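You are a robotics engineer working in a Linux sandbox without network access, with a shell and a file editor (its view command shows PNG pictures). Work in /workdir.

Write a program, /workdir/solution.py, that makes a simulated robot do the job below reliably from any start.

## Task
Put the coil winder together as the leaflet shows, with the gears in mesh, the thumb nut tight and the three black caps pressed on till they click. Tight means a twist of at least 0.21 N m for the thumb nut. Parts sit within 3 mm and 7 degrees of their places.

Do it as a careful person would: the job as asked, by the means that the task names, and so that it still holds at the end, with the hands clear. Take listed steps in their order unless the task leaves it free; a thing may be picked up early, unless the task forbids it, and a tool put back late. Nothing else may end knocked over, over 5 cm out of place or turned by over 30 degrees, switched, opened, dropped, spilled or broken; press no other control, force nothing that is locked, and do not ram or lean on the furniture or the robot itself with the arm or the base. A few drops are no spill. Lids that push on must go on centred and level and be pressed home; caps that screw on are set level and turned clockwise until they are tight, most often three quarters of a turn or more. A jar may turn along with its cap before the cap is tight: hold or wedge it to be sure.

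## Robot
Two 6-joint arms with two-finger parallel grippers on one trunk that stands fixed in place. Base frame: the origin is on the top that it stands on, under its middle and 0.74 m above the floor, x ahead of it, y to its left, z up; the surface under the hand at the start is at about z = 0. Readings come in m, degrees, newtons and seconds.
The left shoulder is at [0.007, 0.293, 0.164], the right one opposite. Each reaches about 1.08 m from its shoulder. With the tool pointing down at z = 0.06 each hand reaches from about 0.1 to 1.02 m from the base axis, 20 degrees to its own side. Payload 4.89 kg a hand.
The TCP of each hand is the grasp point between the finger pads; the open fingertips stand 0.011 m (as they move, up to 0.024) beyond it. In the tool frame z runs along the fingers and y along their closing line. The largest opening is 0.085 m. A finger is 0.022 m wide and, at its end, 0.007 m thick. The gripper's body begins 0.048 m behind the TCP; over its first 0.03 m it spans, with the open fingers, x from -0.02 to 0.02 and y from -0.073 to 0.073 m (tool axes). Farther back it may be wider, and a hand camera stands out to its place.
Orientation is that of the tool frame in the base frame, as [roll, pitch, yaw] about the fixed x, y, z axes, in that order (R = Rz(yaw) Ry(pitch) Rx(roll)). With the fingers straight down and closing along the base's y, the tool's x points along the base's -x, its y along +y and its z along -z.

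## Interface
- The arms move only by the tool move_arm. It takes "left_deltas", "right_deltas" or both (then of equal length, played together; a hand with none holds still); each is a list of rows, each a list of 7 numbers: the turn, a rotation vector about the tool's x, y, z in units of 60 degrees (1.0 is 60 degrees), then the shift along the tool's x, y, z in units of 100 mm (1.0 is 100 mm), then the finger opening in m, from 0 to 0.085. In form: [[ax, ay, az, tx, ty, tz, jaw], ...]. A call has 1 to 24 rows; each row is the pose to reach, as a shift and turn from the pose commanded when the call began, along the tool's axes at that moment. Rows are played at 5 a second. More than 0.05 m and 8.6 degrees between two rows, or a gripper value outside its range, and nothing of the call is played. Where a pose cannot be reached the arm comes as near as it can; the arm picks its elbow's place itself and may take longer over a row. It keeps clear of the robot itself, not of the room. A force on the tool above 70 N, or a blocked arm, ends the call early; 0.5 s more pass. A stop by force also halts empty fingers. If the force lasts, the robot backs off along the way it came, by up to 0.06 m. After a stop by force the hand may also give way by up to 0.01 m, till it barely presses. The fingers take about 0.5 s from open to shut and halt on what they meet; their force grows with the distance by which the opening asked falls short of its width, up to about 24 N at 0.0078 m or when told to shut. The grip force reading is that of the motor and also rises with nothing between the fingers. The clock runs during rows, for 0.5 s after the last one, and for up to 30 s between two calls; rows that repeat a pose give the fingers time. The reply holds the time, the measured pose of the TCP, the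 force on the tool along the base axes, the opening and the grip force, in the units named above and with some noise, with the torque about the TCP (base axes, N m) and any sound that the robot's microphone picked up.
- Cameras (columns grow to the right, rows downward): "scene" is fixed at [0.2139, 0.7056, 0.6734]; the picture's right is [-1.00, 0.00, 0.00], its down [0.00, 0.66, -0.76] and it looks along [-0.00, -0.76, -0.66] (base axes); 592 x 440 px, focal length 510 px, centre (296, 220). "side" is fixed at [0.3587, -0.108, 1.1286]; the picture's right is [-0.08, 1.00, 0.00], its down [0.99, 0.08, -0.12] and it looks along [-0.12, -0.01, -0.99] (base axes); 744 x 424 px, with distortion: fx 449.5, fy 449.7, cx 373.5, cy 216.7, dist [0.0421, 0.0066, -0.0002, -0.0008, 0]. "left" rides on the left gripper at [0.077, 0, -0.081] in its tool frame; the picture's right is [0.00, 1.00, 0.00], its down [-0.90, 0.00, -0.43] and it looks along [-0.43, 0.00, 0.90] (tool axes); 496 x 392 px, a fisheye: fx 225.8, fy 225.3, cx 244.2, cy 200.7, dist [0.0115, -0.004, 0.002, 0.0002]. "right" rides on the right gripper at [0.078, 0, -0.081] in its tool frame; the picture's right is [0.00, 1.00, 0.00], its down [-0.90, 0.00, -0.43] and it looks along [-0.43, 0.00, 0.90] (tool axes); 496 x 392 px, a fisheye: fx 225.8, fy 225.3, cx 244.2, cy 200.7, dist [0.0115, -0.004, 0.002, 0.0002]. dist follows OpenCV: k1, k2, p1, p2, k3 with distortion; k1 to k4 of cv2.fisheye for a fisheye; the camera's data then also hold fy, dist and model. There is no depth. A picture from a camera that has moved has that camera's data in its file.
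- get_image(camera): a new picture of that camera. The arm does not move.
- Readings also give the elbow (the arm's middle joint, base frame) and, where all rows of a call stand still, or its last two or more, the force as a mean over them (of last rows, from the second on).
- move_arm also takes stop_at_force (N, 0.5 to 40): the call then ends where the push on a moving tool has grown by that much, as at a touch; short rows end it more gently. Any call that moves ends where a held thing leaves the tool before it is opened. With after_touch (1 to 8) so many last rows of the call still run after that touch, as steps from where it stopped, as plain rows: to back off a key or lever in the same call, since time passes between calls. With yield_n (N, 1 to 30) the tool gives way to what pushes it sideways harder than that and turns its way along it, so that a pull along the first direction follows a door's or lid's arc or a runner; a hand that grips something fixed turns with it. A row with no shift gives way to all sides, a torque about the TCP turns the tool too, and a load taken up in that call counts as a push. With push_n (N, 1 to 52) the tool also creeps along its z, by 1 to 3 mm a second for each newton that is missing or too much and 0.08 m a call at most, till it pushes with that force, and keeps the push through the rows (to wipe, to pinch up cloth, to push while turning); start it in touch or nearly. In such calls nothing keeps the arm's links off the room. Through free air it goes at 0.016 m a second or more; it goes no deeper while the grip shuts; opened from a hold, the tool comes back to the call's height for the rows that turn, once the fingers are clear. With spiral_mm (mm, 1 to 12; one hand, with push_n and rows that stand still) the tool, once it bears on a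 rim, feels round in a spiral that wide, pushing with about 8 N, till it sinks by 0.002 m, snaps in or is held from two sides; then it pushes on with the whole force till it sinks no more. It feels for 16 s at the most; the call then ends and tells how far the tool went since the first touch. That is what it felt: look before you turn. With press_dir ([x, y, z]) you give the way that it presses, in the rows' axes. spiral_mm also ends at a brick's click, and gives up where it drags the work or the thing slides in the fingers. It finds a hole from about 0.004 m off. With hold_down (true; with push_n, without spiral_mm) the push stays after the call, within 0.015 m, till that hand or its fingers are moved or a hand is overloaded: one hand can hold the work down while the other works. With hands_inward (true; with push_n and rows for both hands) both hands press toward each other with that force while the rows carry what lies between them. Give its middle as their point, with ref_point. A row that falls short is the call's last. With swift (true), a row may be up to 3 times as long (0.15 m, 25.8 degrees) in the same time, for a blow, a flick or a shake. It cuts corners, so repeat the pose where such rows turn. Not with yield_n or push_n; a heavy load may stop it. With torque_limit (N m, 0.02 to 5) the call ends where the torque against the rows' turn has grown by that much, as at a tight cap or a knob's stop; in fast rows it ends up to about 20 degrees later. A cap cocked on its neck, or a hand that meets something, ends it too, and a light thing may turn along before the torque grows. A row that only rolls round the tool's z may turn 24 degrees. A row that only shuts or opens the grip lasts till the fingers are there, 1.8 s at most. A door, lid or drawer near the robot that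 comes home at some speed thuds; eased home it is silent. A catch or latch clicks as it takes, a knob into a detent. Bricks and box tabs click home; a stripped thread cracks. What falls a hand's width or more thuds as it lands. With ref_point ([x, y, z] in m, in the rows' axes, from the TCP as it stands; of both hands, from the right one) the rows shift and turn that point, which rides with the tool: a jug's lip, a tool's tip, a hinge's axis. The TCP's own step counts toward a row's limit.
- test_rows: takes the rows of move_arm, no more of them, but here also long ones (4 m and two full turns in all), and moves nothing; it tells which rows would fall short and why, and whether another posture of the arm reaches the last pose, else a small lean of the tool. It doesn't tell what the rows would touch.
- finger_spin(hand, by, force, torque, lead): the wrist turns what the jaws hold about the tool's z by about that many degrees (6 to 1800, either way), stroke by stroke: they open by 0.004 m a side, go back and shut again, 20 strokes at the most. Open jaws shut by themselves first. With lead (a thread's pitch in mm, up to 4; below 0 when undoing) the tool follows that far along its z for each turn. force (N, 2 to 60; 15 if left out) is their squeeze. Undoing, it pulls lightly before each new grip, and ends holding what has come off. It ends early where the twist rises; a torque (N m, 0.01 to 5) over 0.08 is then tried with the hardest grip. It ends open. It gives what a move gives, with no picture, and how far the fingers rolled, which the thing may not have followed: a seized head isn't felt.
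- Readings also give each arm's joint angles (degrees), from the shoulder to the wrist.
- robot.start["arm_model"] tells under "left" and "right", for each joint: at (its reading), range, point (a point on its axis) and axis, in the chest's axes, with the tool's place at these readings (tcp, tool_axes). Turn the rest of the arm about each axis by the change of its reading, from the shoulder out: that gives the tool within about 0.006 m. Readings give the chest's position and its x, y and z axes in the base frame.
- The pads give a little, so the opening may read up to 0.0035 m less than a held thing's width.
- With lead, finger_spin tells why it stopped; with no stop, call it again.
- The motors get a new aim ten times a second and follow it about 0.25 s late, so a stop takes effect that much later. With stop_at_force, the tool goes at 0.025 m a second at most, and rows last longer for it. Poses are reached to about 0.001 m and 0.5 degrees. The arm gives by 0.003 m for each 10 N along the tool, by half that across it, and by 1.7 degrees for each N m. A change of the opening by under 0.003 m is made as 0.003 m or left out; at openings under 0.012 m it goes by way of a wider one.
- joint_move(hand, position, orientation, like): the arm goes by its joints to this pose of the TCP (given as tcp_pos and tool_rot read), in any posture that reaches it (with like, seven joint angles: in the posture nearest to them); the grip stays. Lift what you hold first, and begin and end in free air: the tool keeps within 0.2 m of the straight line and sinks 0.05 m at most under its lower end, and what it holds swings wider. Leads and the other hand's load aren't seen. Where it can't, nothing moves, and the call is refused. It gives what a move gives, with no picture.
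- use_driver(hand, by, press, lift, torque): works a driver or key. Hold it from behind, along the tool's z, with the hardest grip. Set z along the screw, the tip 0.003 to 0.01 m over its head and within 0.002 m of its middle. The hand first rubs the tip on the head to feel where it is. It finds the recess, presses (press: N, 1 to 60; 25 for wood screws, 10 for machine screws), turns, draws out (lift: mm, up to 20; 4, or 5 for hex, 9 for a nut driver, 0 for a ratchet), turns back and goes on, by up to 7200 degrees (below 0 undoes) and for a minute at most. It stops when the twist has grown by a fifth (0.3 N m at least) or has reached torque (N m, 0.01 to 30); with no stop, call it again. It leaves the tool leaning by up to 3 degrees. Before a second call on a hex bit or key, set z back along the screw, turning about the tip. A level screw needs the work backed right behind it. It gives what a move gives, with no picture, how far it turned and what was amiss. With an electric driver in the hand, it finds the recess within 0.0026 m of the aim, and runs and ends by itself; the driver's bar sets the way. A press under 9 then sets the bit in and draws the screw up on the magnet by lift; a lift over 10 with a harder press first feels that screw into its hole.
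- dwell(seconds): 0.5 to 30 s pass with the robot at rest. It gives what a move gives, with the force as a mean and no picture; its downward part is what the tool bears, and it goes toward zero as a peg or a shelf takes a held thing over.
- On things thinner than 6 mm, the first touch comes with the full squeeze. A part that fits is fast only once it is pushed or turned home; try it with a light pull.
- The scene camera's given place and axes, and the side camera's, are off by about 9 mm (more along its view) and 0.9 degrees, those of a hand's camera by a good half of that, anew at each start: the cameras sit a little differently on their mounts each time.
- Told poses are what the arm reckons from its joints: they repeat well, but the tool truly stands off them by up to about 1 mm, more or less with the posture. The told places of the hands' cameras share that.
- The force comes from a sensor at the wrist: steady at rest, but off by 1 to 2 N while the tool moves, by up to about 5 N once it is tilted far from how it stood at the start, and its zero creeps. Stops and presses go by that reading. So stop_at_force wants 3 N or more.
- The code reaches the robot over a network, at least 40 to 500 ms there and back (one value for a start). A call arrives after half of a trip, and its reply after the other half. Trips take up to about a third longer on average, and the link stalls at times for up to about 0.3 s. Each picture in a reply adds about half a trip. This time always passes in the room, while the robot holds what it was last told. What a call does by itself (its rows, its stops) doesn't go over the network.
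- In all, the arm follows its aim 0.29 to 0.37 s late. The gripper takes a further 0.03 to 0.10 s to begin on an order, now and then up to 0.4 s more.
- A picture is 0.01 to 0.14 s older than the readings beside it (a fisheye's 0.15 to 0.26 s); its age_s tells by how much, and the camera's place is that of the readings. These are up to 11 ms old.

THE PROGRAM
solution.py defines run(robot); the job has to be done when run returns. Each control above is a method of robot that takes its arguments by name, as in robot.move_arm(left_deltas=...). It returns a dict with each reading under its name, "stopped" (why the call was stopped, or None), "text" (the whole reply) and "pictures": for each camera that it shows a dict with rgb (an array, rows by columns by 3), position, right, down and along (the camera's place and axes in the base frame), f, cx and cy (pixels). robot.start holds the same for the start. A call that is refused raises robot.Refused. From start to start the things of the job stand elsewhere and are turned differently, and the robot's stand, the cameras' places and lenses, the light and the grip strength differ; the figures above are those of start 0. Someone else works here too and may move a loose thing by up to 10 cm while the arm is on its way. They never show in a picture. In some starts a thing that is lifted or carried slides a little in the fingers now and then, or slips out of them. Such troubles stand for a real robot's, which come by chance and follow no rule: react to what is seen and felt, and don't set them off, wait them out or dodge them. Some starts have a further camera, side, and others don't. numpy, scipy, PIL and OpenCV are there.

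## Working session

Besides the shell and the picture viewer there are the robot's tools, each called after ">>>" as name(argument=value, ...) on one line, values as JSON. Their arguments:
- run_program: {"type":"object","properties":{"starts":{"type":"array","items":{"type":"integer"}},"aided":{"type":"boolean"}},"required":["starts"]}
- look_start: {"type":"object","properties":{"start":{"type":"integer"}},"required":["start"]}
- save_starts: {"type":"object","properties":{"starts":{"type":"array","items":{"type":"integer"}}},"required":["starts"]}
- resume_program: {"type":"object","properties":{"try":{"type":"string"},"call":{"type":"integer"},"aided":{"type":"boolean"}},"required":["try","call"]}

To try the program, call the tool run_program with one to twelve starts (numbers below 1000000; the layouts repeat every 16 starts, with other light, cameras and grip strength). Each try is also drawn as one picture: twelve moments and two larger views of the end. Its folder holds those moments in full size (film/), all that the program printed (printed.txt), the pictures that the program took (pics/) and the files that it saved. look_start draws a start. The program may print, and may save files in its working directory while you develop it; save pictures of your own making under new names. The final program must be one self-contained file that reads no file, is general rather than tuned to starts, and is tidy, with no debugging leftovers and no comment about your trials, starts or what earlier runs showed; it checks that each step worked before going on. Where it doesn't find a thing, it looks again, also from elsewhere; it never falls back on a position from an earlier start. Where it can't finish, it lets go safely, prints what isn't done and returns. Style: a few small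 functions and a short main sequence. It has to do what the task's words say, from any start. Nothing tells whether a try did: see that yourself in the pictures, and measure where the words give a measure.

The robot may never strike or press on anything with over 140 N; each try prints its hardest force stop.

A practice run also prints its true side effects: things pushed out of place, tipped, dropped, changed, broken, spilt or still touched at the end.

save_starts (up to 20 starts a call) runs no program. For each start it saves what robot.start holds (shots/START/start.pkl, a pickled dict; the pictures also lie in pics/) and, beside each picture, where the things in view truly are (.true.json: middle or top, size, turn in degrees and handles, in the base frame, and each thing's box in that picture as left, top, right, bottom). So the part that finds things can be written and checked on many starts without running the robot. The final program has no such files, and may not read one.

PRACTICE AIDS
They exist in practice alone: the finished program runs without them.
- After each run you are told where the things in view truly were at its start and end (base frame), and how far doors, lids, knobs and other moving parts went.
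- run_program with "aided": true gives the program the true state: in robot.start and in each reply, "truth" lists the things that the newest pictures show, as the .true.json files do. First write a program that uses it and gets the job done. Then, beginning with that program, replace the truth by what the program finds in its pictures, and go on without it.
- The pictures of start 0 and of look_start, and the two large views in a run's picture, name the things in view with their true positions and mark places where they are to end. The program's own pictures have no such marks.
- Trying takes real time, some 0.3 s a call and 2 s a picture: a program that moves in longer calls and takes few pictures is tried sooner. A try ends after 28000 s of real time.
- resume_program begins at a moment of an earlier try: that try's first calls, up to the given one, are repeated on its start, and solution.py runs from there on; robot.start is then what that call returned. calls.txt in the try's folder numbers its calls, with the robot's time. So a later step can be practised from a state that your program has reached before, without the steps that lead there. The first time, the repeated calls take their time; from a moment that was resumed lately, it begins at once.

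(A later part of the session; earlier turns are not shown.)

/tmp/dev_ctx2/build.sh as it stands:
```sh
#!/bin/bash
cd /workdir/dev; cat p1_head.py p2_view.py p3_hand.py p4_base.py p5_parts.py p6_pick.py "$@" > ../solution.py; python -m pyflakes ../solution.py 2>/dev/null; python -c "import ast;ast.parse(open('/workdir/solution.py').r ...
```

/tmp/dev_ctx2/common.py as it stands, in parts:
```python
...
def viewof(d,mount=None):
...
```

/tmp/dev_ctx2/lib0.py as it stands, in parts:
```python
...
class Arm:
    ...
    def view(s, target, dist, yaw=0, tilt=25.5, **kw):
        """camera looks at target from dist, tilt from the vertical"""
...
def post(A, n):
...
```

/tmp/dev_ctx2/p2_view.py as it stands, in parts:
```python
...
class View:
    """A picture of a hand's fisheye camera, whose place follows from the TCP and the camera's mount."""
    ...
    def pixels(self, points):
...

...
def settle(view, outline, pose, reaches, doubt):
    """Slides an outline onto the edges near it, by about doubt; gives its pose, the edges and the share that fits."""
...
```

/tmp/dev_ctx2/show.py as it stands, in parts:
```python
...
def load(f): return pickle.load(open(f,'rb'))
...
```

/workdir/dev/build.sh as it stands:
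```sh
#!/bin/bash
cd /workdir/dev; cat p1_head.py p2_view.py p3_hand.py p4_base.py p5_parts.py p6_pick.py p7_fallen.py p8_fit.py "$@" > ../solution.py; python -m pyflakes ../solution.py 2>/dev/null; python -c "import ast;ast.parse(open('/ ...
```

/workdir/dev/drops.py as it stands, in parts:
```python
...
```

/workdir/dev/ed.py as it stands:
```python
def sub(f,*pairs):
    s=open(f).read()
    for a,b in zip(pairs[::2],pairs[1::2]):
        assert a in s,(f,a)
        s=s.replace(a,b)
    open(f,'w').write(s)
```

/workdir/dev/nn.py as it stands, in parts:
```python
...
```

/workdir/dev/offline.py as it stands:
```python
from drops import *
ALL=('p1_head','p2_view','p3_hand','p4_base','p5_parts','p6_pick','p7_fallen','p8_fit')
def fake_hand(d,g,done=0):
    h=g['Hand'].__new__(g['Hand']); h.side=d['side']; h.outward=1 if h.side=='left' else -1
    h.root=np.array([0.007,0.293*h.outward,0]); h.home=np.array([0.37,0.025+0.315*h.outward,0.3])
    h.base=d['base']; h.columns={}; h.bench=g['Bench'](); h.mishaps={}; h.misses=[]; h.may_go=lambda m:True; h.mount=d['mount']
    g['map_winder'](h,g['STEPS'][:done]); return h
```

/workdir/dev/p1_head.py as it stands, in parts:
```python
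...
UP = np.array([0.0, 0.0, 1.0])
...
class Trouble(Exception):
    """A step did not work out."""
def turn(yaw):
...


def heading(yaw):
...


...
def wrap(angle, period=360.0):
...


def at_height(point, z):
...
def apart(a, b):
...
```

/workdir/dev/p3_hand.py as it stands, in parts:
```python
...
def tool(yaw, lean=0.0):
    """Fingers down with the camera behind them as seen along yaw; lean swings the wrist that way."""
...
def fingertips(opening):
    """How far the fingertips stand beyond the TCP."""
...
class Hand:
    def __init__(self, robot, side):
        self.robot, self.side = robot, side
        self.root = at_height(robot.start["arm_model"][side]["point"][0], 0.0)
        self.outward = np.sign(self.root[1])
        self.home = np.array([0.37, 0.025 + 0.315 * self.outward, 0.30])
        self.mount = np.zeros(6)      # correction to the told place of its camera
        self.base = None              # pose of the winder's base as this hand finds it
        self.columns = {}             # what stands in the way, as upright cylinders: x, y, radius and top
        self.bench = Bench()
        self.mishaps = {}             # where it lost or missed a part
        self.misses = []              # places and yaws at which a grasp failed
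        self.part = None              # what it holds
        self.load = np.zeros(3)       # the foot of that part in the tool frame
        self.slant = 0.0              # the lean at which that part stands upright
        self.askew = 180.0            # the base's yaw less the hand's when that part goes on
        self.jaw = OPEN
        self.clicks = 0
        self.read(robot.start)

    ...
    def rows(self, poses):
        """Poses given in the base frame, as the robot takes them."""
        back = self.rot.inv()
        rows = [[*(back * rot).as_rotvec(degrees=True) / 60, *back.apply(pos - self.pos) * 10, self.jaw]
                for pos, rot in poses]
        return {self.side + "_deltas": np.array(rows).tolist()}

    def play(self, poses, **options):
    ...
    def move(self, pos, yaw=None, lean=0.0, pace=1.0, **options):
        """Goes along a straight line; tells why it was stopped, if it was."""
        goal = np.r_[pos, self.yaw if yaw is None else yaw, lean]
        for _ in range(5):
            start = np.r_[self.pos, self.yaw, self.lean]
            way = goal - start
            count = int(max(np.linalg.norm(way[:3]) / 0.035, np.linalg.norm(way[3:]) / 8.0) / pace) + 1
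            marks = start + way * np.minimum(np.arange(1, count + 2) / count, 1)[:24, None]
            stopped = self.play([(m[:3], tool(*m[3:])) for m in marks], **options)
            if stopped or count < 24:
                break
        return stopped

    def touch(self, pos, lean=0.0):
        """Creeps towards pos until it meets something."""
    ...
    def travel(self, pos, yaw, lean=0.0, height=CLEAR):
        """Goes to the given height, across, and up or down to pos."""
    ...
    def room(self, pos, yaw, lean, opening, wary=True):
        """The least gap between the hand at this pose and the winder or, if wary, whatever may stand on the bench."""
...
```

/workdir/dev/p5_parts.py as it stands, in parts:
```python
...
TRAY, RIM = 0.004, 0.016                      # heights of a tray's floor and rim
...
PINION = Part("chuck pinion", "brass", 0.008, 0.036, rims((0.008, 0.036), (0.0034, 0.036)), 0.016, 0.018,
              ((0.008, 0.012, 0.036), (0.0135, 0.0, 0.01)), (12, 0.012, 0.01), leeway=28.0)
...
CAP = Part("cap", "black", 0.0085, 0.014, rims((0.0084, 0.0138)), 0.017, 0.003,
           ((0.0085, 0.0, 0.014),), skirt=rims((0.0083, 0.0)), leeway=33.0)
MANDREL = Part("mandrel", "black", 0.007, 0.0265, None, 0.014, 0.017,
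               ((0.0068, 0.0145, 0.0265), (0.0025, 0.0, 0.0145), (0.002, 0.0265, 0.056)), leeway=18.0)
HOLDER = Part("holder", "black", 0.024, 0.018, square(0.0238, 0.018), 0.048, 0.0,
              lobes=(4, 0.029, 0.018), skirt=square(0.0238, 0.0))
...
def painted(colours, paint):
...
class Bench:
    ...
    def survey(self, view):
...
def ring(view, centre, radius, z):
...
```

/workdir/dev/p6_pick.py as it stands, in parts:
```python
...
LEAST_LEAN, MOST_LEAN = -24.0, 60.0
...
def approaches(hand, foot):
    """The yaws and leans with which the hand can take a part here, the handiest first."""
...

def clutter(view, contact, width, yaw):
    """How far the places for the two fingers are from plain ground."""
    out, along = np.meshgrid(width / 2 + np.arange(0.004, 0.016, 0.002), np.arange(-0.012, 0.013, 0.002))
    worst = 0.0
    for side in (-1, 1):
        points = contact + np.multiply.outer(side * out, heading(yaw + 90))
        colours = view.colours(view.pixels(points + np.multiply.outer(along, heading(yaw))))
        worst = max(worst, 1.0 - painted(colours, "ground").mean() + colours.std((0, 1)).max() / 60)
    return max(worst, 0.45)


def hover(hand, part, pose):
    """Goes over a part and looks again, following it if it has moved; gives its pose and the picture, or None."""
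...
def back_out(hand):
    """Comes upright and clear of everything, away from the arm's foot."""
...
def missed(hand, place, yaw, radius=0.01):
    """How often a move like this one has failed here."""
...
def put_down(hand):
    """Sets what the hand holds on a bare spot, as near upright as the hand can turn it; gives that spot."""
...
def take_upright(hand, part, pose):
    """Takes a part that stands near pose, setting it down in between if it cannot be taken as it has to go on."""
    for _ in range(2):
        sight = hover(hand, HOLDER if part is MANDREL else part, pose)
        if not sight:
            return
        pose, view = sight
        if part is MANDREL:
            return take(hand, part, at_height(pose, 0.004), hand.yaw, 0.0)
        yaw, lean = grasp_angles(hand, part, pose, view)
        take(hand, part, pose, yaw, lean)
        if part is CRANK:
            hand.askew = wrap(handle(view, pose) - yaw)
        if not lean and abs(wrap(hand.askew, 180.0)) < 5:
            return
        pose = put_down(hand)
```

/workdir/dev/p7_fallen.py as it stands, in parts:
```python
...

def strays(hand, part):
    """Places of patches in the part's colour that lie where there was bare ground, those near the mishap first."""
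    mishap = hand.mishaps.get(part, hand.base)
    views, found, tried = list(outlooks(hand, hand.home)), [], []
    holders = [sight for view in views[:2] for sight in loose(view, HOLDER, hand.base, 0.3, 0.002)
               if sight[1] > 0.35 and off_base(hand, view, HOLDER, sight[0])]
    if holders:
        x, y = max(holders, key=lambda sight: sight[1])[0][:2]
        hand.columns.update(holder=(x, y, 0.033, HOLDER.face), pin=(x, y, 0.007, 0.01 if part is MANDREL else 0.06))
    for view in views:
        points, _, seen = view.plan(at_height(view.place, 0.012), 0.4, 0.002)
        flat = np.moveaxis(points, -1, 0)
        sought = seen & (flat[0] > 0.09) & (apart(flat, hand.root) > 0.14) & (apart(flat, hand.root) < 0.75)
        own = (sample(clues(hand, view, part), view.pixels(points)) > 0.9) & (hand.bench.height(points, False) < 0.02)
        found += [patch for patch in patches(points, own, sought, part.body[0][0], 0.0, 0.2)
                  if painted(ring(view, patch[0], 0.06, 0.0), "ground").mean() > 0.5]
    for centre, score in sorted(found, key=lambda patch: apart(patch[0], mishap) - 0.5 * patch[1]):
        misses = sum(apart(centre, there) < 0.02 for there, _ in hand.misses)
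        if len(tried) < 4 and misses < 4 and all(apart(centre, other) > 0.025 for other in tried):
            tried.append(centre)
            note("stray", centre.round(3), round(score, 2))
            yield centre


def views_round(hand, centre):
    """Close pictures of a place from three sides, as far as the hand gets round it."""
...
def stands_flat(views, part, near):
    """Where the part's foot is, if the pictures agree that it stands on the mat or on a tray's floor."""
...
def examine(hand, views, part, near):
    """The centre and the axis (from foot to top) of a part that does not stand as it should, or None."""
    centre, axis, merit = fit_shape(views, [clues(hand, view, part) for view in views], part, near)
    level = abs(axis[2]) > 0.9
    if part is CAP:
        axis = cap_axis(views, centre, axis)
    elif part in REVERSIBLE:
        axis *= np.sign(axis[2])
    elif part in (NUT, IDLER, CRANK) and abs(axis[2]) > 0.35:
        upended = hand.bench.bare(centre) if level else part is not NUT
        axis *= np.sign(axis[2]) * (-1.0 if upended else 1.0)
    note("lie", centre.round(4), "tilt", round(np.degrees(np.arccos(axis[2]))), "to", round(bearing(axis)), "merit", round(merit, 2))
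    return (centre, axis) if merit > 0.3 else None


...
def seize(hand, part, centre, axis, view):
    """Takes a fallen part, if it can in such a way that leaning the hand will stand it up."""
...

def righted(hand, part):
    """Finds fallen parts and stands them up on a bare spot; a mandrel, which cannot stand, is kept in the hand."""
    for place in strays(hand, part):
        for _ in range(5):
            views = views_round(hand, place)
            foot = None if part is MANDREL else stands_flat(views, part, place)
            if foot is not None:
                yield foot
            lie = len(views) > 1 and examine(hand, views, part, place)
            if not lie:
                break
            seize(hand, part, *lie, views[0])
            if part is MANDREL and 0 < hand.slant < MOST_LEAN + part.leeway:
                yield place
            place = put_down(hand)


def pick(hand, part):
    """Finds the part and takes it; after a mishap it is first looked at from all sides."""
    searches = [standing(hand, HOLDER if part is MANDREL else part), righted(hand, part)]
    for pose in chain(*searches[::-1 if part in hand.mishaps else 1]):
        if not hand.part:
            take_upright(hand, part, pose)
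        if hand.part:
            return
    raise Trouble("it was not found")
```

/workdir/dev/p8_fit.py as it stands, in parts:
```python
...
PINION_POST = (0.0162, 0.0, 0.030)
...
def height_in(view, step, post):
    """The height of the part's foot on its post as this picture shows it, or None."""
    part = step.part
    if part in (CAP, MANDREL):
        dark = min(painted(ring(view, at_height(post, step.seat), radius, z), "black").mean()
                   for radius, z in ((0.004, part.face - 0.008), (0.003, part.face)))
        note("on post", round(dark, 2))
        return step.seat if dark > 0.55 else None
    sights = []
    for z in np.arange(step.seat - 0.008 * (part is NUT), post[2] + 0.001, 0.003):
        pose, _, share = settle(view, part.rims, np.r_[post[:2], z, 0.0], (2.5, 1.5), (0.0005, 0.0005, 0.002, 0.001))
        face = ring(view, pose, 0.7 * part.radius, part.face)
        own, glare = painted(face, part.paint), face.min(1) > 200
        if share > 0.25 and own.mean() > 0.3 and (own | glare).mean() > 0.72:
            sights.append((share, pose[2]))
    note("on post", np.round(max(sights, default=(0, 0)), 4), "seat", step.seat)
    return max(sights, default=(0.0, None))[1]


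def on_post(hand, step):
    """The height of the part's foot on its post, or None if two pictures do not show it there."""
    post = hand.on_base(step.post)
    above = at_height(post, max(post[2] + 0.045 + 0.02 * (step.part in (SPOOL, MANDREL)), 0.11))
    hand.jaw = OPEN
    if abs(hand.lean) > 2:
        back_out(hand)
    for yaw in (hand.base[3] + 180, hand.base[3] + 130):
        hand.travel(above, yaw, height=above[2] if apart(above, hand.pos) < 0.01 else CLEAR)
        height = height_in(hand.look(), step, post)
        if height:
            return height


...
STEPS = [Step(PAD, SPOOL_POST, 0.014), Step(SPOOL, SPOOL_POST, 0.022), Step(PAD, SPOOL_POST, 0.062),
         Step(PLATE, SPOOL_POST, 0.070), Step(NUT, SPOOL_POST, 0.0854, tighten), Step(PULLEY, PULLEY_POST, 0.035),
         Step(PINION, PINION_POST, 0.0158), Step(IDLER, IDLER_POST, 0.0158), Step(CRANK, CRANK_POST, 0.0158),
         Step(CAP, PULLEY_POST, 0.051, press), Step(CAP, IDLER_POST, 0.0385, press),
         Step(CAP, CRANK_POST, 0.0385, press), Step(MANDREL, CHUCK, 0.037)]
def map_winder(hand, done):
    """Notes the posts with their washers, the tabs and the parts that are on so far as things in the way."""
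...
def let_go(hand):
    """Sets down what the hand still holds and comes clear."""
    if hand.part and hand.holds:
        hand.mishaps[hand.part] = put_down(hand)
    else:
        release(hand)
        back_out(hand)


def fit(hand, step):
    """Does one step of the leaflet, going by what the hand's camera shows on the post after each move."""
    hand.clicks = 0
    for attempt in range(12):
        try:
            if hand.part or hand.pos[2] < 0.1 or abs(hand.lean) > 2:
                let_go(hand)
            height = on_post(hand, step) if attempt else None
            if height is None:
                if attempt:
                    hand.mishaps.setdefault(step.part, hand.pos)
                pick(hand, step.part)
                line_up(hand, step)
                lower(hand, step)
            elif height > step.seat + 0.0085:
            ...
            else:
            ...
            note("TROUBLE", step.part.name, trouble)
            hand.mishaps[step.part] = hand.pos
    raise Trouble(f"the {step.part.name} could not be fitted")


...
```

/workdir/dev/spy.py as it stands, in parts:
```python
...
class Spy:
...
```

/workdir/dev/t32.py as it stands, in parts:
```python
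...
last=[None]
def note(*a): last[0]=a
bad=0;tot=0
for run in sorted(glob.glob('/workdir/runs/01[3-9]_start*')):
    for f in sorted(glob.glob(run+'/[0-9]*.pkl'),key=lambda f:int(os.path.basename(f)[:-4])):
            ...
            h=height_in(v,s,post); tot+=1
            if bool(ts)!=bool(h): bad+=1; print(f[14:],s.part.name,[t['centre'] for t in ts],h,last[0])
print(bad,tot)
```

```bash
cd /workdir/dev; cp -r p?_*.py /tmp/; python - <<'EOF'
from ed import sub
sub('p3_hand.py','''        self.mishaps = {}             # where it lost or missed a part
''','''        self.mishap = None            # where it last lost or missed the part that it is fitting
''')
sub('p6_pick.py','''def clutter(view, contact, width, yaw):
    """How far the places for the two fingers are from plain ground."""
    out, along = np.meshgrid(width / 2 + np.arange(0.004, 0.016, 0.002), np.arange(-0.012, 0.013, 0.002))
    worst = 0.0
    for side in (-1, 1):
        points = contact + np.multiply.outer(side * out, heading(yaw + 90))
        colours = view.colours(view.pixels(points + np.multiply.outer(along, heading(yaw))))
        worst = max(worst, 1.0 - painted(colours, "ground").mean() + colours.std((0, 1)).max() / 60)
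    return max(worst, 0.45)
''','''def unevenness(view, centre, yaw, near, far):
    """How far a strip as wide as a finger, which leads away from centre, is from plain ground."""
    strip = np.array(list(product(np.arange(near, far, 0.002), np.arange(-0.012, 0.013, 0.002), [0.0])))
    colours = view.colours(view.pixels(centre + turn(yaw).apply(strip)))
    return 1.0 - painted(colours, "ground").mean() + colours.std(0).max() / 60


def clutter(view, contact, width, yaw):
    """How much is in the way of the two fingers."""
    return max(0.45, *(unevenness(view, contact, yaw + side, width / 2 + 0.004, width / 2 + 0.015) for side in (-90, 90)))
''',
'''    for _ in range(2):
        sight = hover(hand, HOLDER if part is MANDREL else part, pose)
        if not sight:
            return
''','''    for moved in range(3):
        sight = hover(hand, HOLDER if part is MANDREL else part, pose)
        if not sight and not moved:
            return
        if not sight:
            break
''',
'''        pose = put_down(hand)
''','''        pose = put_down(hand)
    raise Trouble("it could not be taken afresh")
''')
sub('p7_fallen.py','''    mishap = hand.mishaps.get(part, hand.base)
''','''    mishap = hand.base if hand.mishap is None else hand.mishap
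''',
'''    for centre, score in sorted(found, key=lambda patch: apart(patch[0], mishap) - 0.5 * patch[1]):
        misses = sum(apart(centre, there) < 0.02 for there, _ in hand.misses)
        if len(tried) < 4 and misses < 4 and all(apart(centre, other) > 0.025 for other in tried):
''','''
    def doubt(centre, score):
        return apart(centre, mishap) - 0.3 * score - 0.1 * sum(s for other, s in found if apart(other, centre) < 0.02)

    for centre, score in sorted(found, key=lambda patch: doubt(*patch)):
        if len(tried) < 4 and tries_at(hand, centre) < 5 and all(apart(centre, other) > 0.025 for other in tried):
''',
'''def strays(hand, part):
''','''def tries_at(hand, place):
    return sum(apart(place, there) < 0.02 for there, _ in hand.misses)


def strays(hand, part):
''',
'''    """The centre and the axis (from foot to top) of a part that does not stand as it should, or None."""
''','''    """The centre and the axis (from foot to top) of a part that does not stand as it should, and their merit."""
''',
'''    return (centre, axis) if merit > 0.3 else None
''','''    return centre, axis, merit
''',
'''def righted(hand, part):
    """Finds fallen parts and stands them up on a bare spot; a mandrel, which cannot stand, is kept in the hand."""
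    for place in strays(hand, part):
        for _ in range(5):
            views = views_round(hand, place)
            foot = None if part is MANDREL else stands_flat(views, part, place)
            if foot is not None:
                yield foot
            lie = len(views) > 1 and examine(hand, views, part, place)
            if not lie:
                break
            seize(hand, part, *lie, views[0])
            if part is MANDREL and 0 < hand.slant < MOST_LEAN + part.leeway:
                yield place
            place = put_down(hand)
''','''def draw_out(hand, part, centre, views):
    """Draws a hemmed-in part into the open under the shut fingertips; gives its new place, or None."""
    radius = part.body[0][0]
    way = min(range(0, 360, 15), key=lambda yaw: missed(hand, centre, yaw) + np.median(
        [unevenness(view, at_height(centre, RIM), yaw, radius + 0.004, radius + 0.04) for view in views]))
    top = centre + 0.003 * heading(way) + (0.005 + fingertips(0.0)) * UP
    options = [angles for angles in approaches(hand, top) if hand.room(top, *angles, 0.0, wary=False) > 0.002]
    if not options:
        return None
    yaw, lean = min(options, key=lambda option: option[1] + 0.1 * abs(wrap(option[0] - way - 90, 180.0)))
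    top += fingertips(0.0) * (-UP - tool(yaw, lean).apply(UP))
    note("draw out", way, round(yaw), lean)
    hand.misses.append((centre, way))
    hand.jaw = 0.0
    hand.travel(top + 0.035 * UP, yaw, lean)
    if hand.touch(top - 0.008 * UP, lean):
        hand.move(hand.pos + 0.035 * heading(way), lean=lean, pace=0.15, push_n=4)
    back_out(hand)
    return centre + 0.025 * heading(way)


def righted(hand, part):
    """Finds fallen parts and stands them up on a bare spot; a mandrel, which cannot stand, is kept in the hand."""
    for place in strays(hand, part):
        for _ in range(6):
            views = views_round(hand, place)
            hemmed_in = tries_at(hand, place) % 2
            foot = None if part is MANDREL or hemmed_in else stands_flat(views, part, place)
            if foot is not None:
                yield foot
            if len(views) < 2:
                break
            centre, axis, merit = examine(hand, views, part, place)
            if merit < 0.24:
                break
            place = draw_out(hand, part, centre, views) if hemmed_in or merit < 0.45 else None
            if place is None and merit < 0.35:
                break
            if place is None:
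                seize(hand, part, centre, axis, views[0])
                if part is MANDREL and 0 < hand.slant < MOST_LEAN + part.leeway:
                    yield centre
                place = put_down(hand)
''',
'''[::-1 if part in hand.mishaps else 1]''','''[::1 if hand.mishap is None else -1]''')
sub('p8_fit.py','hand.mishaps[hand.part] = put_down(hand)','hand.mishap = put_down(hand)',
'''    hand.clicks = 0
''','''    hand.clicks, hand.mishap = 0, None
''',
'''                if attempt:
                    hand.mishaps.setdefault(step.part, hand.pos)
''','''                if attempt and hand.mishap is None:
                    hand.mishap = hand.pos
''','hand.mishaps[step.part] = hand.pos','hand.mishap = hand.pos',
'((0.004, part.face - 0.008), (0.003, part.face))','((0.004, part.face - 0.006), (0.003, part.face))','dark > 0.55','dark > 0.75')
sub('offline.py','h.mishaps={}','h.mishap=None')
sub('t32.py',"01[3-9]_start*","0[12][0-9]_start*","if bool(ts)!=bool(h):","if s.part in (CAP,MANDREL) and 0.4<last[0][1]<0.9: print('near',f[14:],bool(ts),last[0][1])\n            if bool(ts)!=bool(h):")
EOF
cat > resume.py <<'EOF'

# dev: go on from a moment of an earlier try; RESUME = (run, call, indices of the steps done, index of the step to do, indices after it)
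import glob
def run(robot):
    name, call, before, steps = RESUME
    spy = Spy(robot)
    spy.n = call
    if 'arm_model' not in spy.start:
        spy.start = {**spy.start, 'arm_model': {s: {'point': [[0.007, y, 0.0]]} for s, y in (('left', 0.293), ('right', -0.293))}}
    hands = dict(left=Hand(spy, 'left'), right=Hand(spy, 'right'))
    for f in sorted(glob.glob(f'/workdir/runs/{name}/[0-9]*.pkl')):
        if int(f.split('/')[-1][:-4]) <= call:
            d = pickle.load(open(f, 'rb')); h = hands[d['side']]
            if d['base'] is not None:
                h.base, h.mount = d['base'], d['mount']
                if d['p'][2] > 0.25: h.bench.survey(View(d['pic'], d['p'], d['mount']))
    done = [STEPS[i] for i in before]
    try:
        for k, i in enumerate(steps):
            step = STEPS[i]; spy.tag = step.part.name; note('STEP', step.part.name)
            hand = hands['left' if i < 6 else 'right']
            map_winder(hand, done)
            if k == 0:
                global pick
                _pick, first = pick, [hand.pos]
                def pick(hand, part):
                    if first: hand.mishap = first.pop()
                    _pick(hand, part)
            fit(hand, step); done.append(step)
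    except (SystemExit, Trouble) as e: print('END', e)
EOF
cat > plan.py <<'EOF'
BUDGET = 364 + 260
RESUME = ('021_start11', 368, (6, 7, 8), (10,))
EOF
./build.sh spy.py resume.py plan.py; python t32.py | cut -c1-120 | tail -20; source show.sh; show 021_start11 364 372 100;  show 021_start4 598 606 100
```

```text
012_start4/249.pkl chuck pinion [[0.327, 0.014, 0.034]] None ('on post', array([0, 0]), 'seat', 0.0158)
near 013_start11/500.pkl True 0.88
near 019_start1/087.pkl False 0.52
019_start8/088.pkl cap [] 0.0385 ('on post', np.float64(0.96))
near 021_start11/552.pkl False 0.46
2 682
364 r 695s line_up<fit  p=[ 375.2 -118.9  134.2] y=20.2 t=0.1 F=[0.3, -0.5, 1.0] Tz=-0.01 w=2.0 g=0.
# DROP cap [ 0.375 -0.119  0.134]
# TROUBLE cap induced slip
365 r 697s grip<release  p=[ 375.2 -118.9  134.2] y=20.2 t=0.1 F=[0.5, -0.5, 0.8] Tz=0.0 w=16.0 g=0.
366 r 698s rise<release  p=[ 375.9 -118.4  195. ] y=20.2 t=0.2 F=[-0.4, 0.0, 0.3] Tz=-0.01 w=16.0 g=
367 r 700s travel<on_post  p=[ 375.6 -118.7  134.8] y=20.2 t=0.0 F=[-0.3, -0.6, 1.3] Tz=-0.01 w=85.2
368 r 703s travel<on_post  p=[327.4 -16.  134.9] y=90.0 t=0.1 F=[0.4, 0.0, 0.8] Tz=-0.02 w=85.2 g=0.
369 r 704s travel<on_post  p=[327.  -16.1 109.1] y=89.9 t=0.1 F=[0.3, 0.3, 0.8] Tz=0.01 w=85.2 g=0.0
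370 r LOOK on_post<fit push cap [396, -162, 11] yaw -106.0 tilt 0
# on post 0.33
371 r 707s travel<on_post  p=[327.9 -16.  110.2] y=39.9 t=0.1 F=[0.0, -0.6, 0.6] Tz=0.0 w=85.2 g=0.0
372 r LOOK on_post<fit 
# on post 0.24

598 r 887s line_up<fit  p=[ 335.9 -115.9  135.1] y=39.1 t=0.0 F=[-0.2, -0.5, 0.5] Tz=0.01 w=2.5 g=0.
# DROP cap [ 0.336 -0.116  0.135]
# TROUBLE cap induced slip
599 r 888s grip<release  p=[ 335.9 -115.9  135.1] y=39.1 t=0.0 F=[-0.3, -0.2, 0.8] Tz=0.02 w=16.5 g=
600 r 890s rise<release  p=[ 337.  -116.6  195.4] y=39.0 t=0.0 F=[-0.2, 0.3, 0.4] Tz=0.0 w=16.5 g=0.
601 r 891s travel<on_post  p=[ 336.4 -116.6  134.4] y=39.0 t=0.0 F=[0.4, 0.2, 0.6] Tz=0.02 w=84.8 g=
602 r 893s travel<on_post  p=[326.6 -60.7 135.4] y=90.4 t=0.2 F=[-0.4, -0.7, 0.3] Tz=0.02 w=84.8 g=0
603 r 894s travel<on_post  p=[327.5 -61.7 110.3] y=89.8 t=0.3 F=[-0.3, 1.2, 0.1] Tz=0.03 w=84.8 g=0.
604 r LOOK on_post<fit push cap [347, -163, 7] yaw -61.0 tilt 0
# on post 0.0
605 r 897s travel<on_post  p=[326.4 -61.1 109.8] y=40.2 t=0.3 F=[0.2, -0.2, 0.6] Tz=0.04 w=84.8 g=0.
606 r LOOK on_post<fit 
# on post 0.0
```

>>> resume_program(try="021_start11", call=368, aided=true)

```text
start 11: the program ran to its end; ended at 941 s after 119 calls; force stops 0; side effects: none; picture: runs/022_start11/film.png
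truly, at the start (base frame, m): brake pad middle [0.2, 0.368, 0.008], turned -76.0 degrees; brake pad middle [0.368, 0.318, 0.008], turned -76.0 degrees; wire spool middle [0.342, 0.399, 0.024], turned -76.0 degrees; pressure plate middle [0.295, 0.299, 0.008], turned -76.0 degrees; guide pulley middle [0.223, 0.281, 0.011], turned -76.0 degrees; chuck pinion middle [0.41, -0.206, 0.022], turned -112.0 degrees; idler gear middle [0.381, -0.291, 0.014], turned -112.0 degrees; crank gear middle [0.509, -0.334, 0.023], turned -112.0 degrees; winding mandrel middle [0.443, -0.015, 0.032], turned -56.0 degrees; thumb nut middle [0.268, 0.385, 0.012], turned -76.0 degrees; push cap middle [0.477, -0.228, 0.011], turned -112.0 degrees; push cap middle [0.452, -0.277, 0.011], turned -112.0 degrees; push cap middle [0.537, -0.253, 0.011], turned -112.0 degrees; small carton middle [0.707, 0.46, 0.045], turned -84.0 degrees; mandrel holder middle [0.443, -0.015, 0.009], turned -56.0 degrees; gear tray middle [0.461, -0.281, 0.008], turned -112.0 degrees
truly, at the end (base frame, m): brake pad middle [0.2, 0.368, 0.008], turned -76.0 degrees; brake pad middle [0.368, 0.318, 0.008], turned -76.0 degrees; wire spool middle [0.342, 0.399, 0.024], turned -76.0 degrees; pressure plate middle [0.295, 0.299, 0.008], turned -76.0 degrees; guide pulley middle [0.223, 0.281, 0.011], turned -76.0 degrees; chuck pinion middle [0.327, 0.014, 0.034], turned -14.0 degrees; idler gear middle [0.327, -0.017, 0.026], turned 132.0 degrees; crank gear middle [0.327, -0.061, 0.035], turned -85.0 degrees; winding mandrel middle [0.443, -0.015, 0.032], turned -56.0 degrees; thumb nut middle [0.268, 0.385, 0.012], turned -76.0 degrees; push cap middle [0.477, -0.229, 0.011], turned -112.0 degrees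; push cap middle [0.327, -0.017, 0.044], turned -50.0 degrees; push cap middle [0.537, -0.253, 0.011], turned -112.0 degrees; mandrel holder middle [0.443, -0.015, 0.009], turned -56.0 degrees; spool parts tray middle [0.284, 0.343, 0.008], turned -76.0 degrees; gear tray middle [0.461, -0.282, 0.008], turned -112.0 degrees
cap: the fingers met something beside it
```

```bash
cd /workdir/dev; R=$(ls -t ../runs | head -1); echo $R; python nn.py $R 0 2500; grep -E "draw_out" ../runs/$R/log.txt | cut -c1-230; cat > t38.py <<'EOF'
from offline import *
use(*ALL)
def note(*a): pass
d=load('/workdir/runs/012_start4/249.pkl'); v=viewof(d); b=d['base']; post=b[:3]+turn(b[3]).apply(PINION_POST)
print(d['p'],d['who'])
for z in np.arange(0.0158,0.03,0.003):
    pose,_,share=settle(v,PINION.rims,np.r_[post[:2],z,0.0],(2.5,1.5),(0.0005,0.0005,0.002,0.001))
    face=ring(v,pose,0.7*0.008,0.036); print(pose,share,painted(face,'brass').mean(),np.median(face,0))
EOF
python t38.py
```

```text
022_start11
[0 cap @0]|{mandrel holder [443 -15 9] y-56.0 t0}|stray (395 -158 12) 1.0|flat 3 0.0025|@404 TROUBLE cap the fingers met something beside it|on post 0.36|on post 0.63|stray (395 -160 12) 1.0|bore [-0.3 -0.33 -0.23]|@441 lie (395 -158 15) tilt 90 to 164 merit 0.46|draw out 315 38 0|{push cap [418 -184 11] y-107.0 t0}|flat 3 0.0029|foot 0.038 |{push cap [327 -16 45] y-50.0 t0}|on post 1.0|cap top off -0.0002|cap top off -0.0017 1
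442 r 854s travel<draw_out  p=[ 413.8 -169.   134.7] y=152.7 t=0.2 F=[-0.4, -0.2, 0.0] Tz=-0.01 w=0.0 g=29.9 
443 r 858s travel<draw_out  p=[ 397.2 -160.   135.1] y=37.4 t=0.4 F=[-0.2, -0.6, 0.6] Tz=0.0 w=0.0 g=29.7 
444 r 859s travel<draw_out  p=[ 397.3 -160.    79.3] y=37.5 t=0.2 F=[-0.1, -0.4, 1.2] Tz=-0.01 w=0.0 g=29.4 
445 r 864s touch<draw_out {'stop_at_force': 4} p=[ 397.9 -160.6   42. ] y=37.5 t=0.2 F=[-0.5, 0.1, 1.7] Tz=0.01 w=0.0 g=26.8 stopped in row 20 (right hand): FORCE
446 r 867s draw_out<righted {'push_n': 4} p=[ 422.7 -185.4   42. ] y=37.5 t=0.2 F=[-1.2, 1.0, 3.8] Tz=0.0 w=0.0 g=26.5 
[0.3263 0.0135 0.1102] ['look', 'on_post', 'fit']
[0.3269 0.0135 0.0162 0.    ] 1.0 0.7138888888888889 [230.1245 227.5925 110.0756]
[0.3269 0.013  0.0171 0.    ] 1.0 0.7138888888888889 [230.0971 227.4978 110.2047]
[ 0.3264  0.0139  0.0238 -0.    ] 0.2127659574468085 0.3638888888888889 [103.9207 116.0823 114.8652]
[ 0.3265  0.0143  0.025  -0.    ] 0.2978723404255319 0.3388888888888889 [ 97.1836 114.9726 121.1246]
[ 0.3272  0.0138  0.0253 -0.    ] 0.23404255319148937 0.36666666666666664 [ 96.9819 114.7634 122.9864]
```

```bash
cd /workdir/dev; python - <<'EOF'
from ed import sub
sub('p8_fit.py','(own | glare).mean() > 0.72:','(own | glare).mean() > 0.8 - 0.3 * share:',
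'''    for yaw in (hand.base[3] + 180, hand.base[3] + 130):
        hand.travel(above, yaw, height''','''    for askew in (180,) if step.part.paint == "black" else (180, 130):
        hand.travel(above, hand.base[3] + askew, height''',
'or None if two pictures do not show it there."""','or None; shiny parts get a second look against glare."""')
EOF
cat > plan.py <<'EOF'
BUDGET = 602 + 300
RESUME = ('021_start4', 602, (6, 7, 8, 10), (11,))
EOF
./build.sh spy.py resume.py plan.py; python t32.py | cut -c1-120 | tail
```

```text
near 013_start11/500.pkl True 0.88
near 019_start1/087.pkl False 0.52
019_start8/088.pkl cap [] 0.0385 ('on post', np.float64(0.96))
near 021_start11/552.pkl False 0.46
near 022_start11/412.pkl False 0.63
1 685
```

>>> resume_program(try="021_start4", call=602, aided=true)

```text
start 4: the program ran to its end; ended at 1337 s after 277 calls; force stops 0; side effects: none; picture: runs/023_start4/film.png
truly, at the start (base frame, m): brake pad middle [0.234, 0.424, 0.008], turned -105.0 degrees; brake pad middle [0.356, 0.298, 0.008], turned -105.0 degrees; wire spool middle [0.373, 0.382, 0.024], turned -105.0 degrees; pressure plate middle [0.284, 0.318, 0.008], turned -105.0 degrees; guide pulley middle [0.211, 0.337, 0.011], turned -105.0 degrees; chuck pinion middle [0.21, -0.266, 0.022], turned -75.0 degrees; idler gear middle [0.238, -0.351, 0.014], turned -75.0 degrees; crank gear middle [0.366, -0.307, 0.023], turned -75.0 degrees; winding mandrel middle [0.439, -0.099, 0.032], turned -63.0 degrees; thumb nut middle [0.302, 0.406, 0.012], turned -105.0 degrees; push cap middle [0.277, -0.243, 0.011], turned -75.0 degrees; push cap middle [0.286, -0.297, 0.011], turned -75.0 degrees; push cap middle [0.339, -0.226, 0.011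], turned -75.0 degrees; leaflet middle [0.68, 0.12, 0.133], turned -90.0 degrees; spool parts tray middle [0.295, 0.361, 0.008], turned -105.0 degrees; mandrel holder middle [0.439, -0.099, 0.009], turned -63.0 degrees
truly, at the end (base frame, m): brake pad middle [0.234, 0.424, 0.008], turned -105.0 degrees; brake pad middle [0.356, 0.298, 0.008], turned -105.0 degrees; wire spool middle [0.373, 0.382, 0.024], turned -105.0 degrees; pressure plate middle [0.284, 0.318, 0.008], turned -105.0 degrees; guide pulley middle [0.211, 0.337, 0.011], turned -105.0 degrees; chuck pinion middle [0.327, 0.014, 0.034], turned -148.0 degrees; idler gear middle [0.327, -0.016, 0.026], turned -119.0 degrees; crank gear middle [0.327, -0.061, 0.035], turned -90.0 degrees; winding mandrel middle [0.437, -0.092, 0.032], turned -69.0 degrees; thumb nut middle [0.302, 0.406, 0.012], turned -105.0 degrees; push cap middle [0.327, -0.061, 0.044], turned -93.0 degrees; push cap middle [0.287, -0.3, 0.011], turned -76.0 degrees; push cap middle [0.327, -0.017, 0.044], turned -106.0 degrees; mandrel holder middle [0.438, -0.094, 0.009], turned -69.0 degrees; gear tray middle [0.297, -0.297, 0.008], turned -76.0 degrees; spool parts tray middle [0.295, 0.361, 0.008], turned -105.0 degrees
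cap: the fingers did not get hold of it
cap: the fingers did not get hold of it
```

```bash
cd /workdir/dev; R=$(ls -t ../runs | head -1); echo $R; python nn.py $R 0 2500; grep -E "draw_out" ../runs/$R/log.txt | grep -v travel | cut -c1-230
```

```text
023_start4
[0 cap @0]|{leaflet [680 120 133] y-90.0 t0}|stray (348 -160 12) 0.8|flat 1 0.0|bore [-0.36 -0.01 0.21]|@630 lie (347 -162 6) tilt 90 to 66 merit 0.37|draw out 45 -48 0|{push cap [356 -151 8] y-42.0 t90}|flat 1 0.0|bore [-0.31 -0.18 0.37]|@652 lie (356 -152 6) tilt 90 to 48 merit 0.72|@652 seize 48 40.0 slant -50 drawback 1.0|@670 TROUBLE cap the fingers did not get hold of it|{push cap [287 -299 11] y-76.0 t0; gear tray [297 -297 8] y-76.0 t0}|on post 0.0|stray (357 -154 12) 0.85|flat 1 0.0|bore [-0.32 -0.11 0.44]|@707 lie (356 -152 6) tilt 90 to 47 merit 0.72|@707 seize 152 0.0 slant 90 drawback 1.13|@726 TROUBLE cap the fingers did not get hold of it|on post 0.0|stray (357 -156 12) 0.92|bore [-0.33 -0.15 0.24]|@761 lie (356 -152 6) tilt 90 to 47 merit 0.72|draw out 15 102 0|flat 0 0|bore [ 0.55 0.05 -0.15]|@782 lie (368 -143 6) tilt 180 to -180 merit 0.69|@782 seize 0 -24.0 slant 156 drawback 1.1|lane (475 -225 0) 0 -0.089 (-24000 0 60000)|{push cap [471 -226 8] y-90.0 t90; push cap [287 -300 11] y-76.0 t0}|flat 0 0|bore [-0.3 -0.03 0.32]|@819 lie (472 -226 5) tilt 90 to 176 merit 0.7|@819 seize -4 0.0 slant 90 drawback 0.23|lane (475 -225 0) 0 -0.089 (0 0 60000)|{push cap [479 -225 7] y-158.0 t0}|flat 3 0.0026|foot 0.0441 |foot 0.0377|{push cap [327 -61 45] y-93.0 t0}|on post 1.0|cap top off -0.0007|cap top off -0.0021 1
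635 r 959s touch<draw_out {'stop_at_force': 4} p=[ 349.5 -159.1   38.3] y=-48.0 t=0.1 F=[0.0, 0.1, 0.3] Tz=0.02 w=0.0 g=15.8 stopped in row 18 (right hand): FORCE
636 r 961s draw_out<righted {'push_n': 4} p=[ 374.5 -134.7   32.7] y=-48.0 t=0.3 F=[0.0, 0.0, 0.6] Tz=0.01 w=0.0 g=15.6 
765 r 1142s touch<draw_out {'stop_at_force': 4} p=[ 359.5 -151.2   39.5] y=101.9 t=0.2 F=[-0.5, -0.5, 0.7] Tz=0.04 w=0.0 g=17.9 stopped in row 17 (right hand): FORCE
766 r 1144s draw_out<righted {'push_n': 4} p=[ 392.6 -142.2   34.7] y=102.0 t=0.3 F=[-0.7, 0.3, 0.2] Tz=0.03 w=0.0 g=18.4 
```

```bash
cd /workdir/dev; grep -E "seize<righted|touch<seize|close_on" ../runs/023_start4/log.txt | cut -c1-200 | head -12; grep -E "^# not free" ../runs/023_start4/log.txt | cut -c12- | tr '\n' ';'
```

```text
668 r 993s seize<righted {'stop_at_force': 6} p=[ 378.8 -127.5   58.8] y=48.3 t=40.1 F=[-0.1, 0.8, -0.7] Tz=0.08 w=29.5 g=0.1 
669 r 998s touch<seize {'stop_at_force': 4} p=[ 365.1 -142.5   34.3] y=48.4 t=40.1 F=[-0.6, 1.3, -1.0] Tz=0.13 w=29.3 g=0.1 stopped in row 18 (right hand): FORCE
670 r 999s seize<righted  p=[ 366.  -142.1   35.5] y=47.8 t=39.9 F=[0.1, 1.2, -0.3] Tz=0.09 w=29.5 g=0.1 
724 r 1068s seize<righted {'stop_at_force': 6} p=[ 358.4 -154.    68.4] y=151.5 t=0.3 F=[0.3, -0.3, 0.9] Tz=0.01 w=30.0 g=0.1 
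725 r 1072s touch<seize {'stop_at_force': 4} p=[ 358.7 -153.9   39.3] y=151.5 t=0.5 F=[-0.1, 0.2, 1.3] Tz=0.03 w=30.0 g=0.4 stopped in row 16 (right hand): FORCE
726 r 1073s seize<righted  p=[ 358.6 -153.9   40.3] y=151.5 t=0.3 F=[0.0, -0.3, 0.1] Tz=0.02 w=30.0 g=0.1 
788 r 1179s seize<righted {'stop_at_force': 6} p=[ 342.9 -144.3   62.2] y=0.2 t=23.8 F=[-0.6, -0.2, 0.5] Tz=0.07 w=29.3 g=0.1 
789 r 1184s touch<seize {'stop_at_force': 4} p=[ 359.2 -143.5   26.1] y=0.2 t=24.4 F=[-0.9, -0.4, 0.9] Tz=0.08 w=28.8 g=0.0 stopped in row 22 (right hand): FORCE
790 r 1185s seize<righted  p=[ 358.5 -142.6   27.1] y=-0.4 t=23.7 F=[-0.9, -0.5, 0.4] Tz=0.07 w=29.3 g=0.0 
791 r 1186s grip<close_on  p=[ 358.5 -142.7   27.1] y=-0.4 t=23.7 F=[-0.7, -0.4, 0.3] Tz=0.08 w=16.8 g=21.4 
823 r 1241s seize<righted {'stop_at_force': 6} p=[ 468.6 -225.    68. ] y=-3.4 t=0.1 F=[0.1, -0.1, 0.5] Tz=0.03 w=29.5 g=0.0 
824 r 1246s touch<seize {'stop_at_force': 4} p=[ 469.5 -225.    23.2] y=-3.4 t=0.1 F=[-0.2, -0.3, 1.1] Tz=0.02 w=29.5 g=0.1 stopped in row 23 (right hand): FORCE
-132 0.0;-132 -8.0;-117 0.0;-117 -8.0;-102 0.0;-102 -8.0;-102 -16.0;-132 8.0;-132 16.0;-117 8.0;-132 24.0;-103 0.0;-103 -8.0;-103 -16.0;-88 0.0;-103 16.0;-88 -8.0;-88 8.0;-73 0.0;-88 -16.0;-88 16.0;-73 -8.0;-73 8.0;-58 0.0;-30 -24.0;-15 -24.0;
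```

```bash
cd /workdir/dev; cat > plan.py <<'EOF'
def run(robot):
    h = Hand(Spy(robot), 'right')
    h.travel(np.array([0.356, -0.152, 0.135]), 157.0)
    for goal in (-10.0, -58.0, -102.0, -132.0):
        poses = [(h.pos, tool(y)) for y in np.linspace(157, goal, 4)[1:]]
        rows = h.rows(poses)
        print(goal, np.round(np.array(rows['right_deltas'])[:, 2] * 60), robot.test_rows(**rows)['text'][:230])
        for r, y in zip(rows['right_deltas'], np.linspace(157, goal, 4)[1:]): r[:3] = [0, 0, -(y - 157) / 60]
        print(goal, np.round(np.array(rows['right_deltas'])[:, 2] * 60), robot.test_rows(**rows)['text'][:230])
    h.travel(h.pos, -102.0)
    print(h.yaw)
EOF
./build.sh spy.py plan.py
```

```text
(no output)
```

>>> run_program(starts=[4], aided=true)

```text
start 4: the program ran to its end; ended at 16 s after 12 calls; force stops 0; side effects: none; picture: runs/024_start4/film.png
truly, at the start (base frame, m): brake pad middle [0.234, 0.424, 0.008], turned -105.0 degrees; brake pad middle [0.356, 0.298, 0.008], turned -105.0 degrees; wire spool middle [0.373, 0.382, 0.024], turned -105.0 degrees; pressure plate middle [0.284, 0.318, 0.008], turned -105.0 degrees; guide pulley middle [0.211, 0.337, 0.011], turned -105.0 degrees; chuck pinion middle [0.21, -0.266, 0.022], turned -75.0 degrees; idler gear middle [0.238, -0.351, 0.014], turned -75.0 degrees; crank gear middle [0.366, -0.307, 0.023], turned -75.0 degrees; winding mandrel middle [0.439, -0.099, 0.032], turned -63.0 degrees; thumb nut middle [0.302, 0.406, 0.012], turned -105.0 degrees; push cap middle [0.277, -0.243, 0.011], turned -75.0 degrees; push cap middle [0.286, -0.297, 0.011], turned -75.0 degrees; push cap middle [0.339, -0.226, 0.011], turned -75.0 degrees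; leaflet middle [0.68, 0.12, 0.133], turned -90.0 degrees; spool parts tray middle [0.295, 0.361, 0.008], turned -105.0 degrees; mandrel holder middle [0.439, -0.099, 0.009], turned -63.0 degrees
truly, at the end (base frame, m): brake pad middle [0.234, 0.424, 0.008], turned -105.0 degrees; brake pad middle [0.356, 0.298, 0.008], turned -105.0 degrees; wire spool middle [0.373, 0.382, 0.024], turned -105.0 degrees; pressure plate middle [0.284, 0.318, 0.008], turned -105.0 degrees; guide pulley middle [0.211, 0.337, 0.011], turned -105.0 degrees; chuck pinion middle [0.21, -0.266, 0.022], turned -75.0 degrees; idler gear middle [0.238, -0.351, 0.014], turned -75.0 degrees; crank gear middle [0.366, -0.307, 0.023], turned -75.0 degrees; winding mandrel middle [0.439, -0.099, 0.032], turned -63.0 degrees; thumb nut middle [0.302, 0.406, 0.012], turned -105.0 degrees; push cap middle [0.277, -0.243, 0.011], turned -75.0 degrees; push cap middle [0.286, -0.297, 0.011], turned -75.0 degrees; push cap middle [0.339, -0.226, 0.011], turned -75.0 degrees; mandrel holder middle [0.439, -0.099, 0.009], turned -63.0 degrees; gear tray middle [0.296, -0.295, 0.008], turned -75.0 degrees; spool parts tray middle [0.295, 0.361, 0.008], turned -105.0 degrees
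-10.0 [ 56. 111. 167.] every row is in reach
-10.0 [ 56. 111. 167.] every row is in reach
-58.0 [  72.  143. -145.] right hand would fall short: row 3 (row 3: joint 6 at its end (1 is at the shoulder); short by 0.002 m and 103.0 degrees; another posture of the arm reaches the last pose)
-58.0 [ 72. 143. 215.] every row is in reach
-102.0 [  86.  173. -101.] right hand would fall short: row 3 (row 3: joint 6 at its end (1 is at the shoulder); short by 0.001 m and 59.0 degrees; another posture of the arm reaches the last pose)
-102.0 [ 86. 173. 259.] every row is in reach
-132.0 [  96. -167.  -71.] right hand would fall short: row 2, 3 (row 2: joint 6 at its end (1 is at the shoulder); short by 0.001 m and 126.0 degrees; another posture of the arm reaches the last pose)
-132.0 [ 96. 193. 289.] every row is in reach
-101.89965093450407
```

```bash
cd /workdir/dev; python - <<'EOF'
from ed import sub
sub('p3_hand.py','''        back = self.rot.inv()
        rows = [[*(back * rot).as_rotvec(degrees=True) / 60, *back.apply(pos - self.pos) * 10, self.jaw]
                for pos, rot in poses]
        return {self.side + "_deltas": np.array(rows).tolist()}
''','''        back, rows, last = self.rot.inv(), [], np.zeros(3)
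        for pos, rot in poses:
            spin = (back * rot).as_rotvec(degrees=True)
            if np.linalg.norm(spin - last) > 180:
                spin *= 1 - 360 / np.linalg.norm(spin)
            rows.append([*spin / 60, *back.apply(pos - self.pos) * 10, self.jaw])
            last = spin
        return {self.side + "_deltas": np.array(rows).tolist()}
''','[:24, None]','[:22, None]','count < 24','count < 22')
EOF
cat > plan.py <<'EOF'
SEED = 5
BUDGET = 650
STEPS[:] = [STEPS[i] for i in (0, 1, 2, 3, 4, 5)]
def PLAN(hand):
    return (1, 2, 4, 5)
_find_base = find_base
def find_base(hand):
    if hand.side == 'left': _find_base(hand)
EOF
./build.sh spy.py slip.py plan.py
```

```text
(no output)
```

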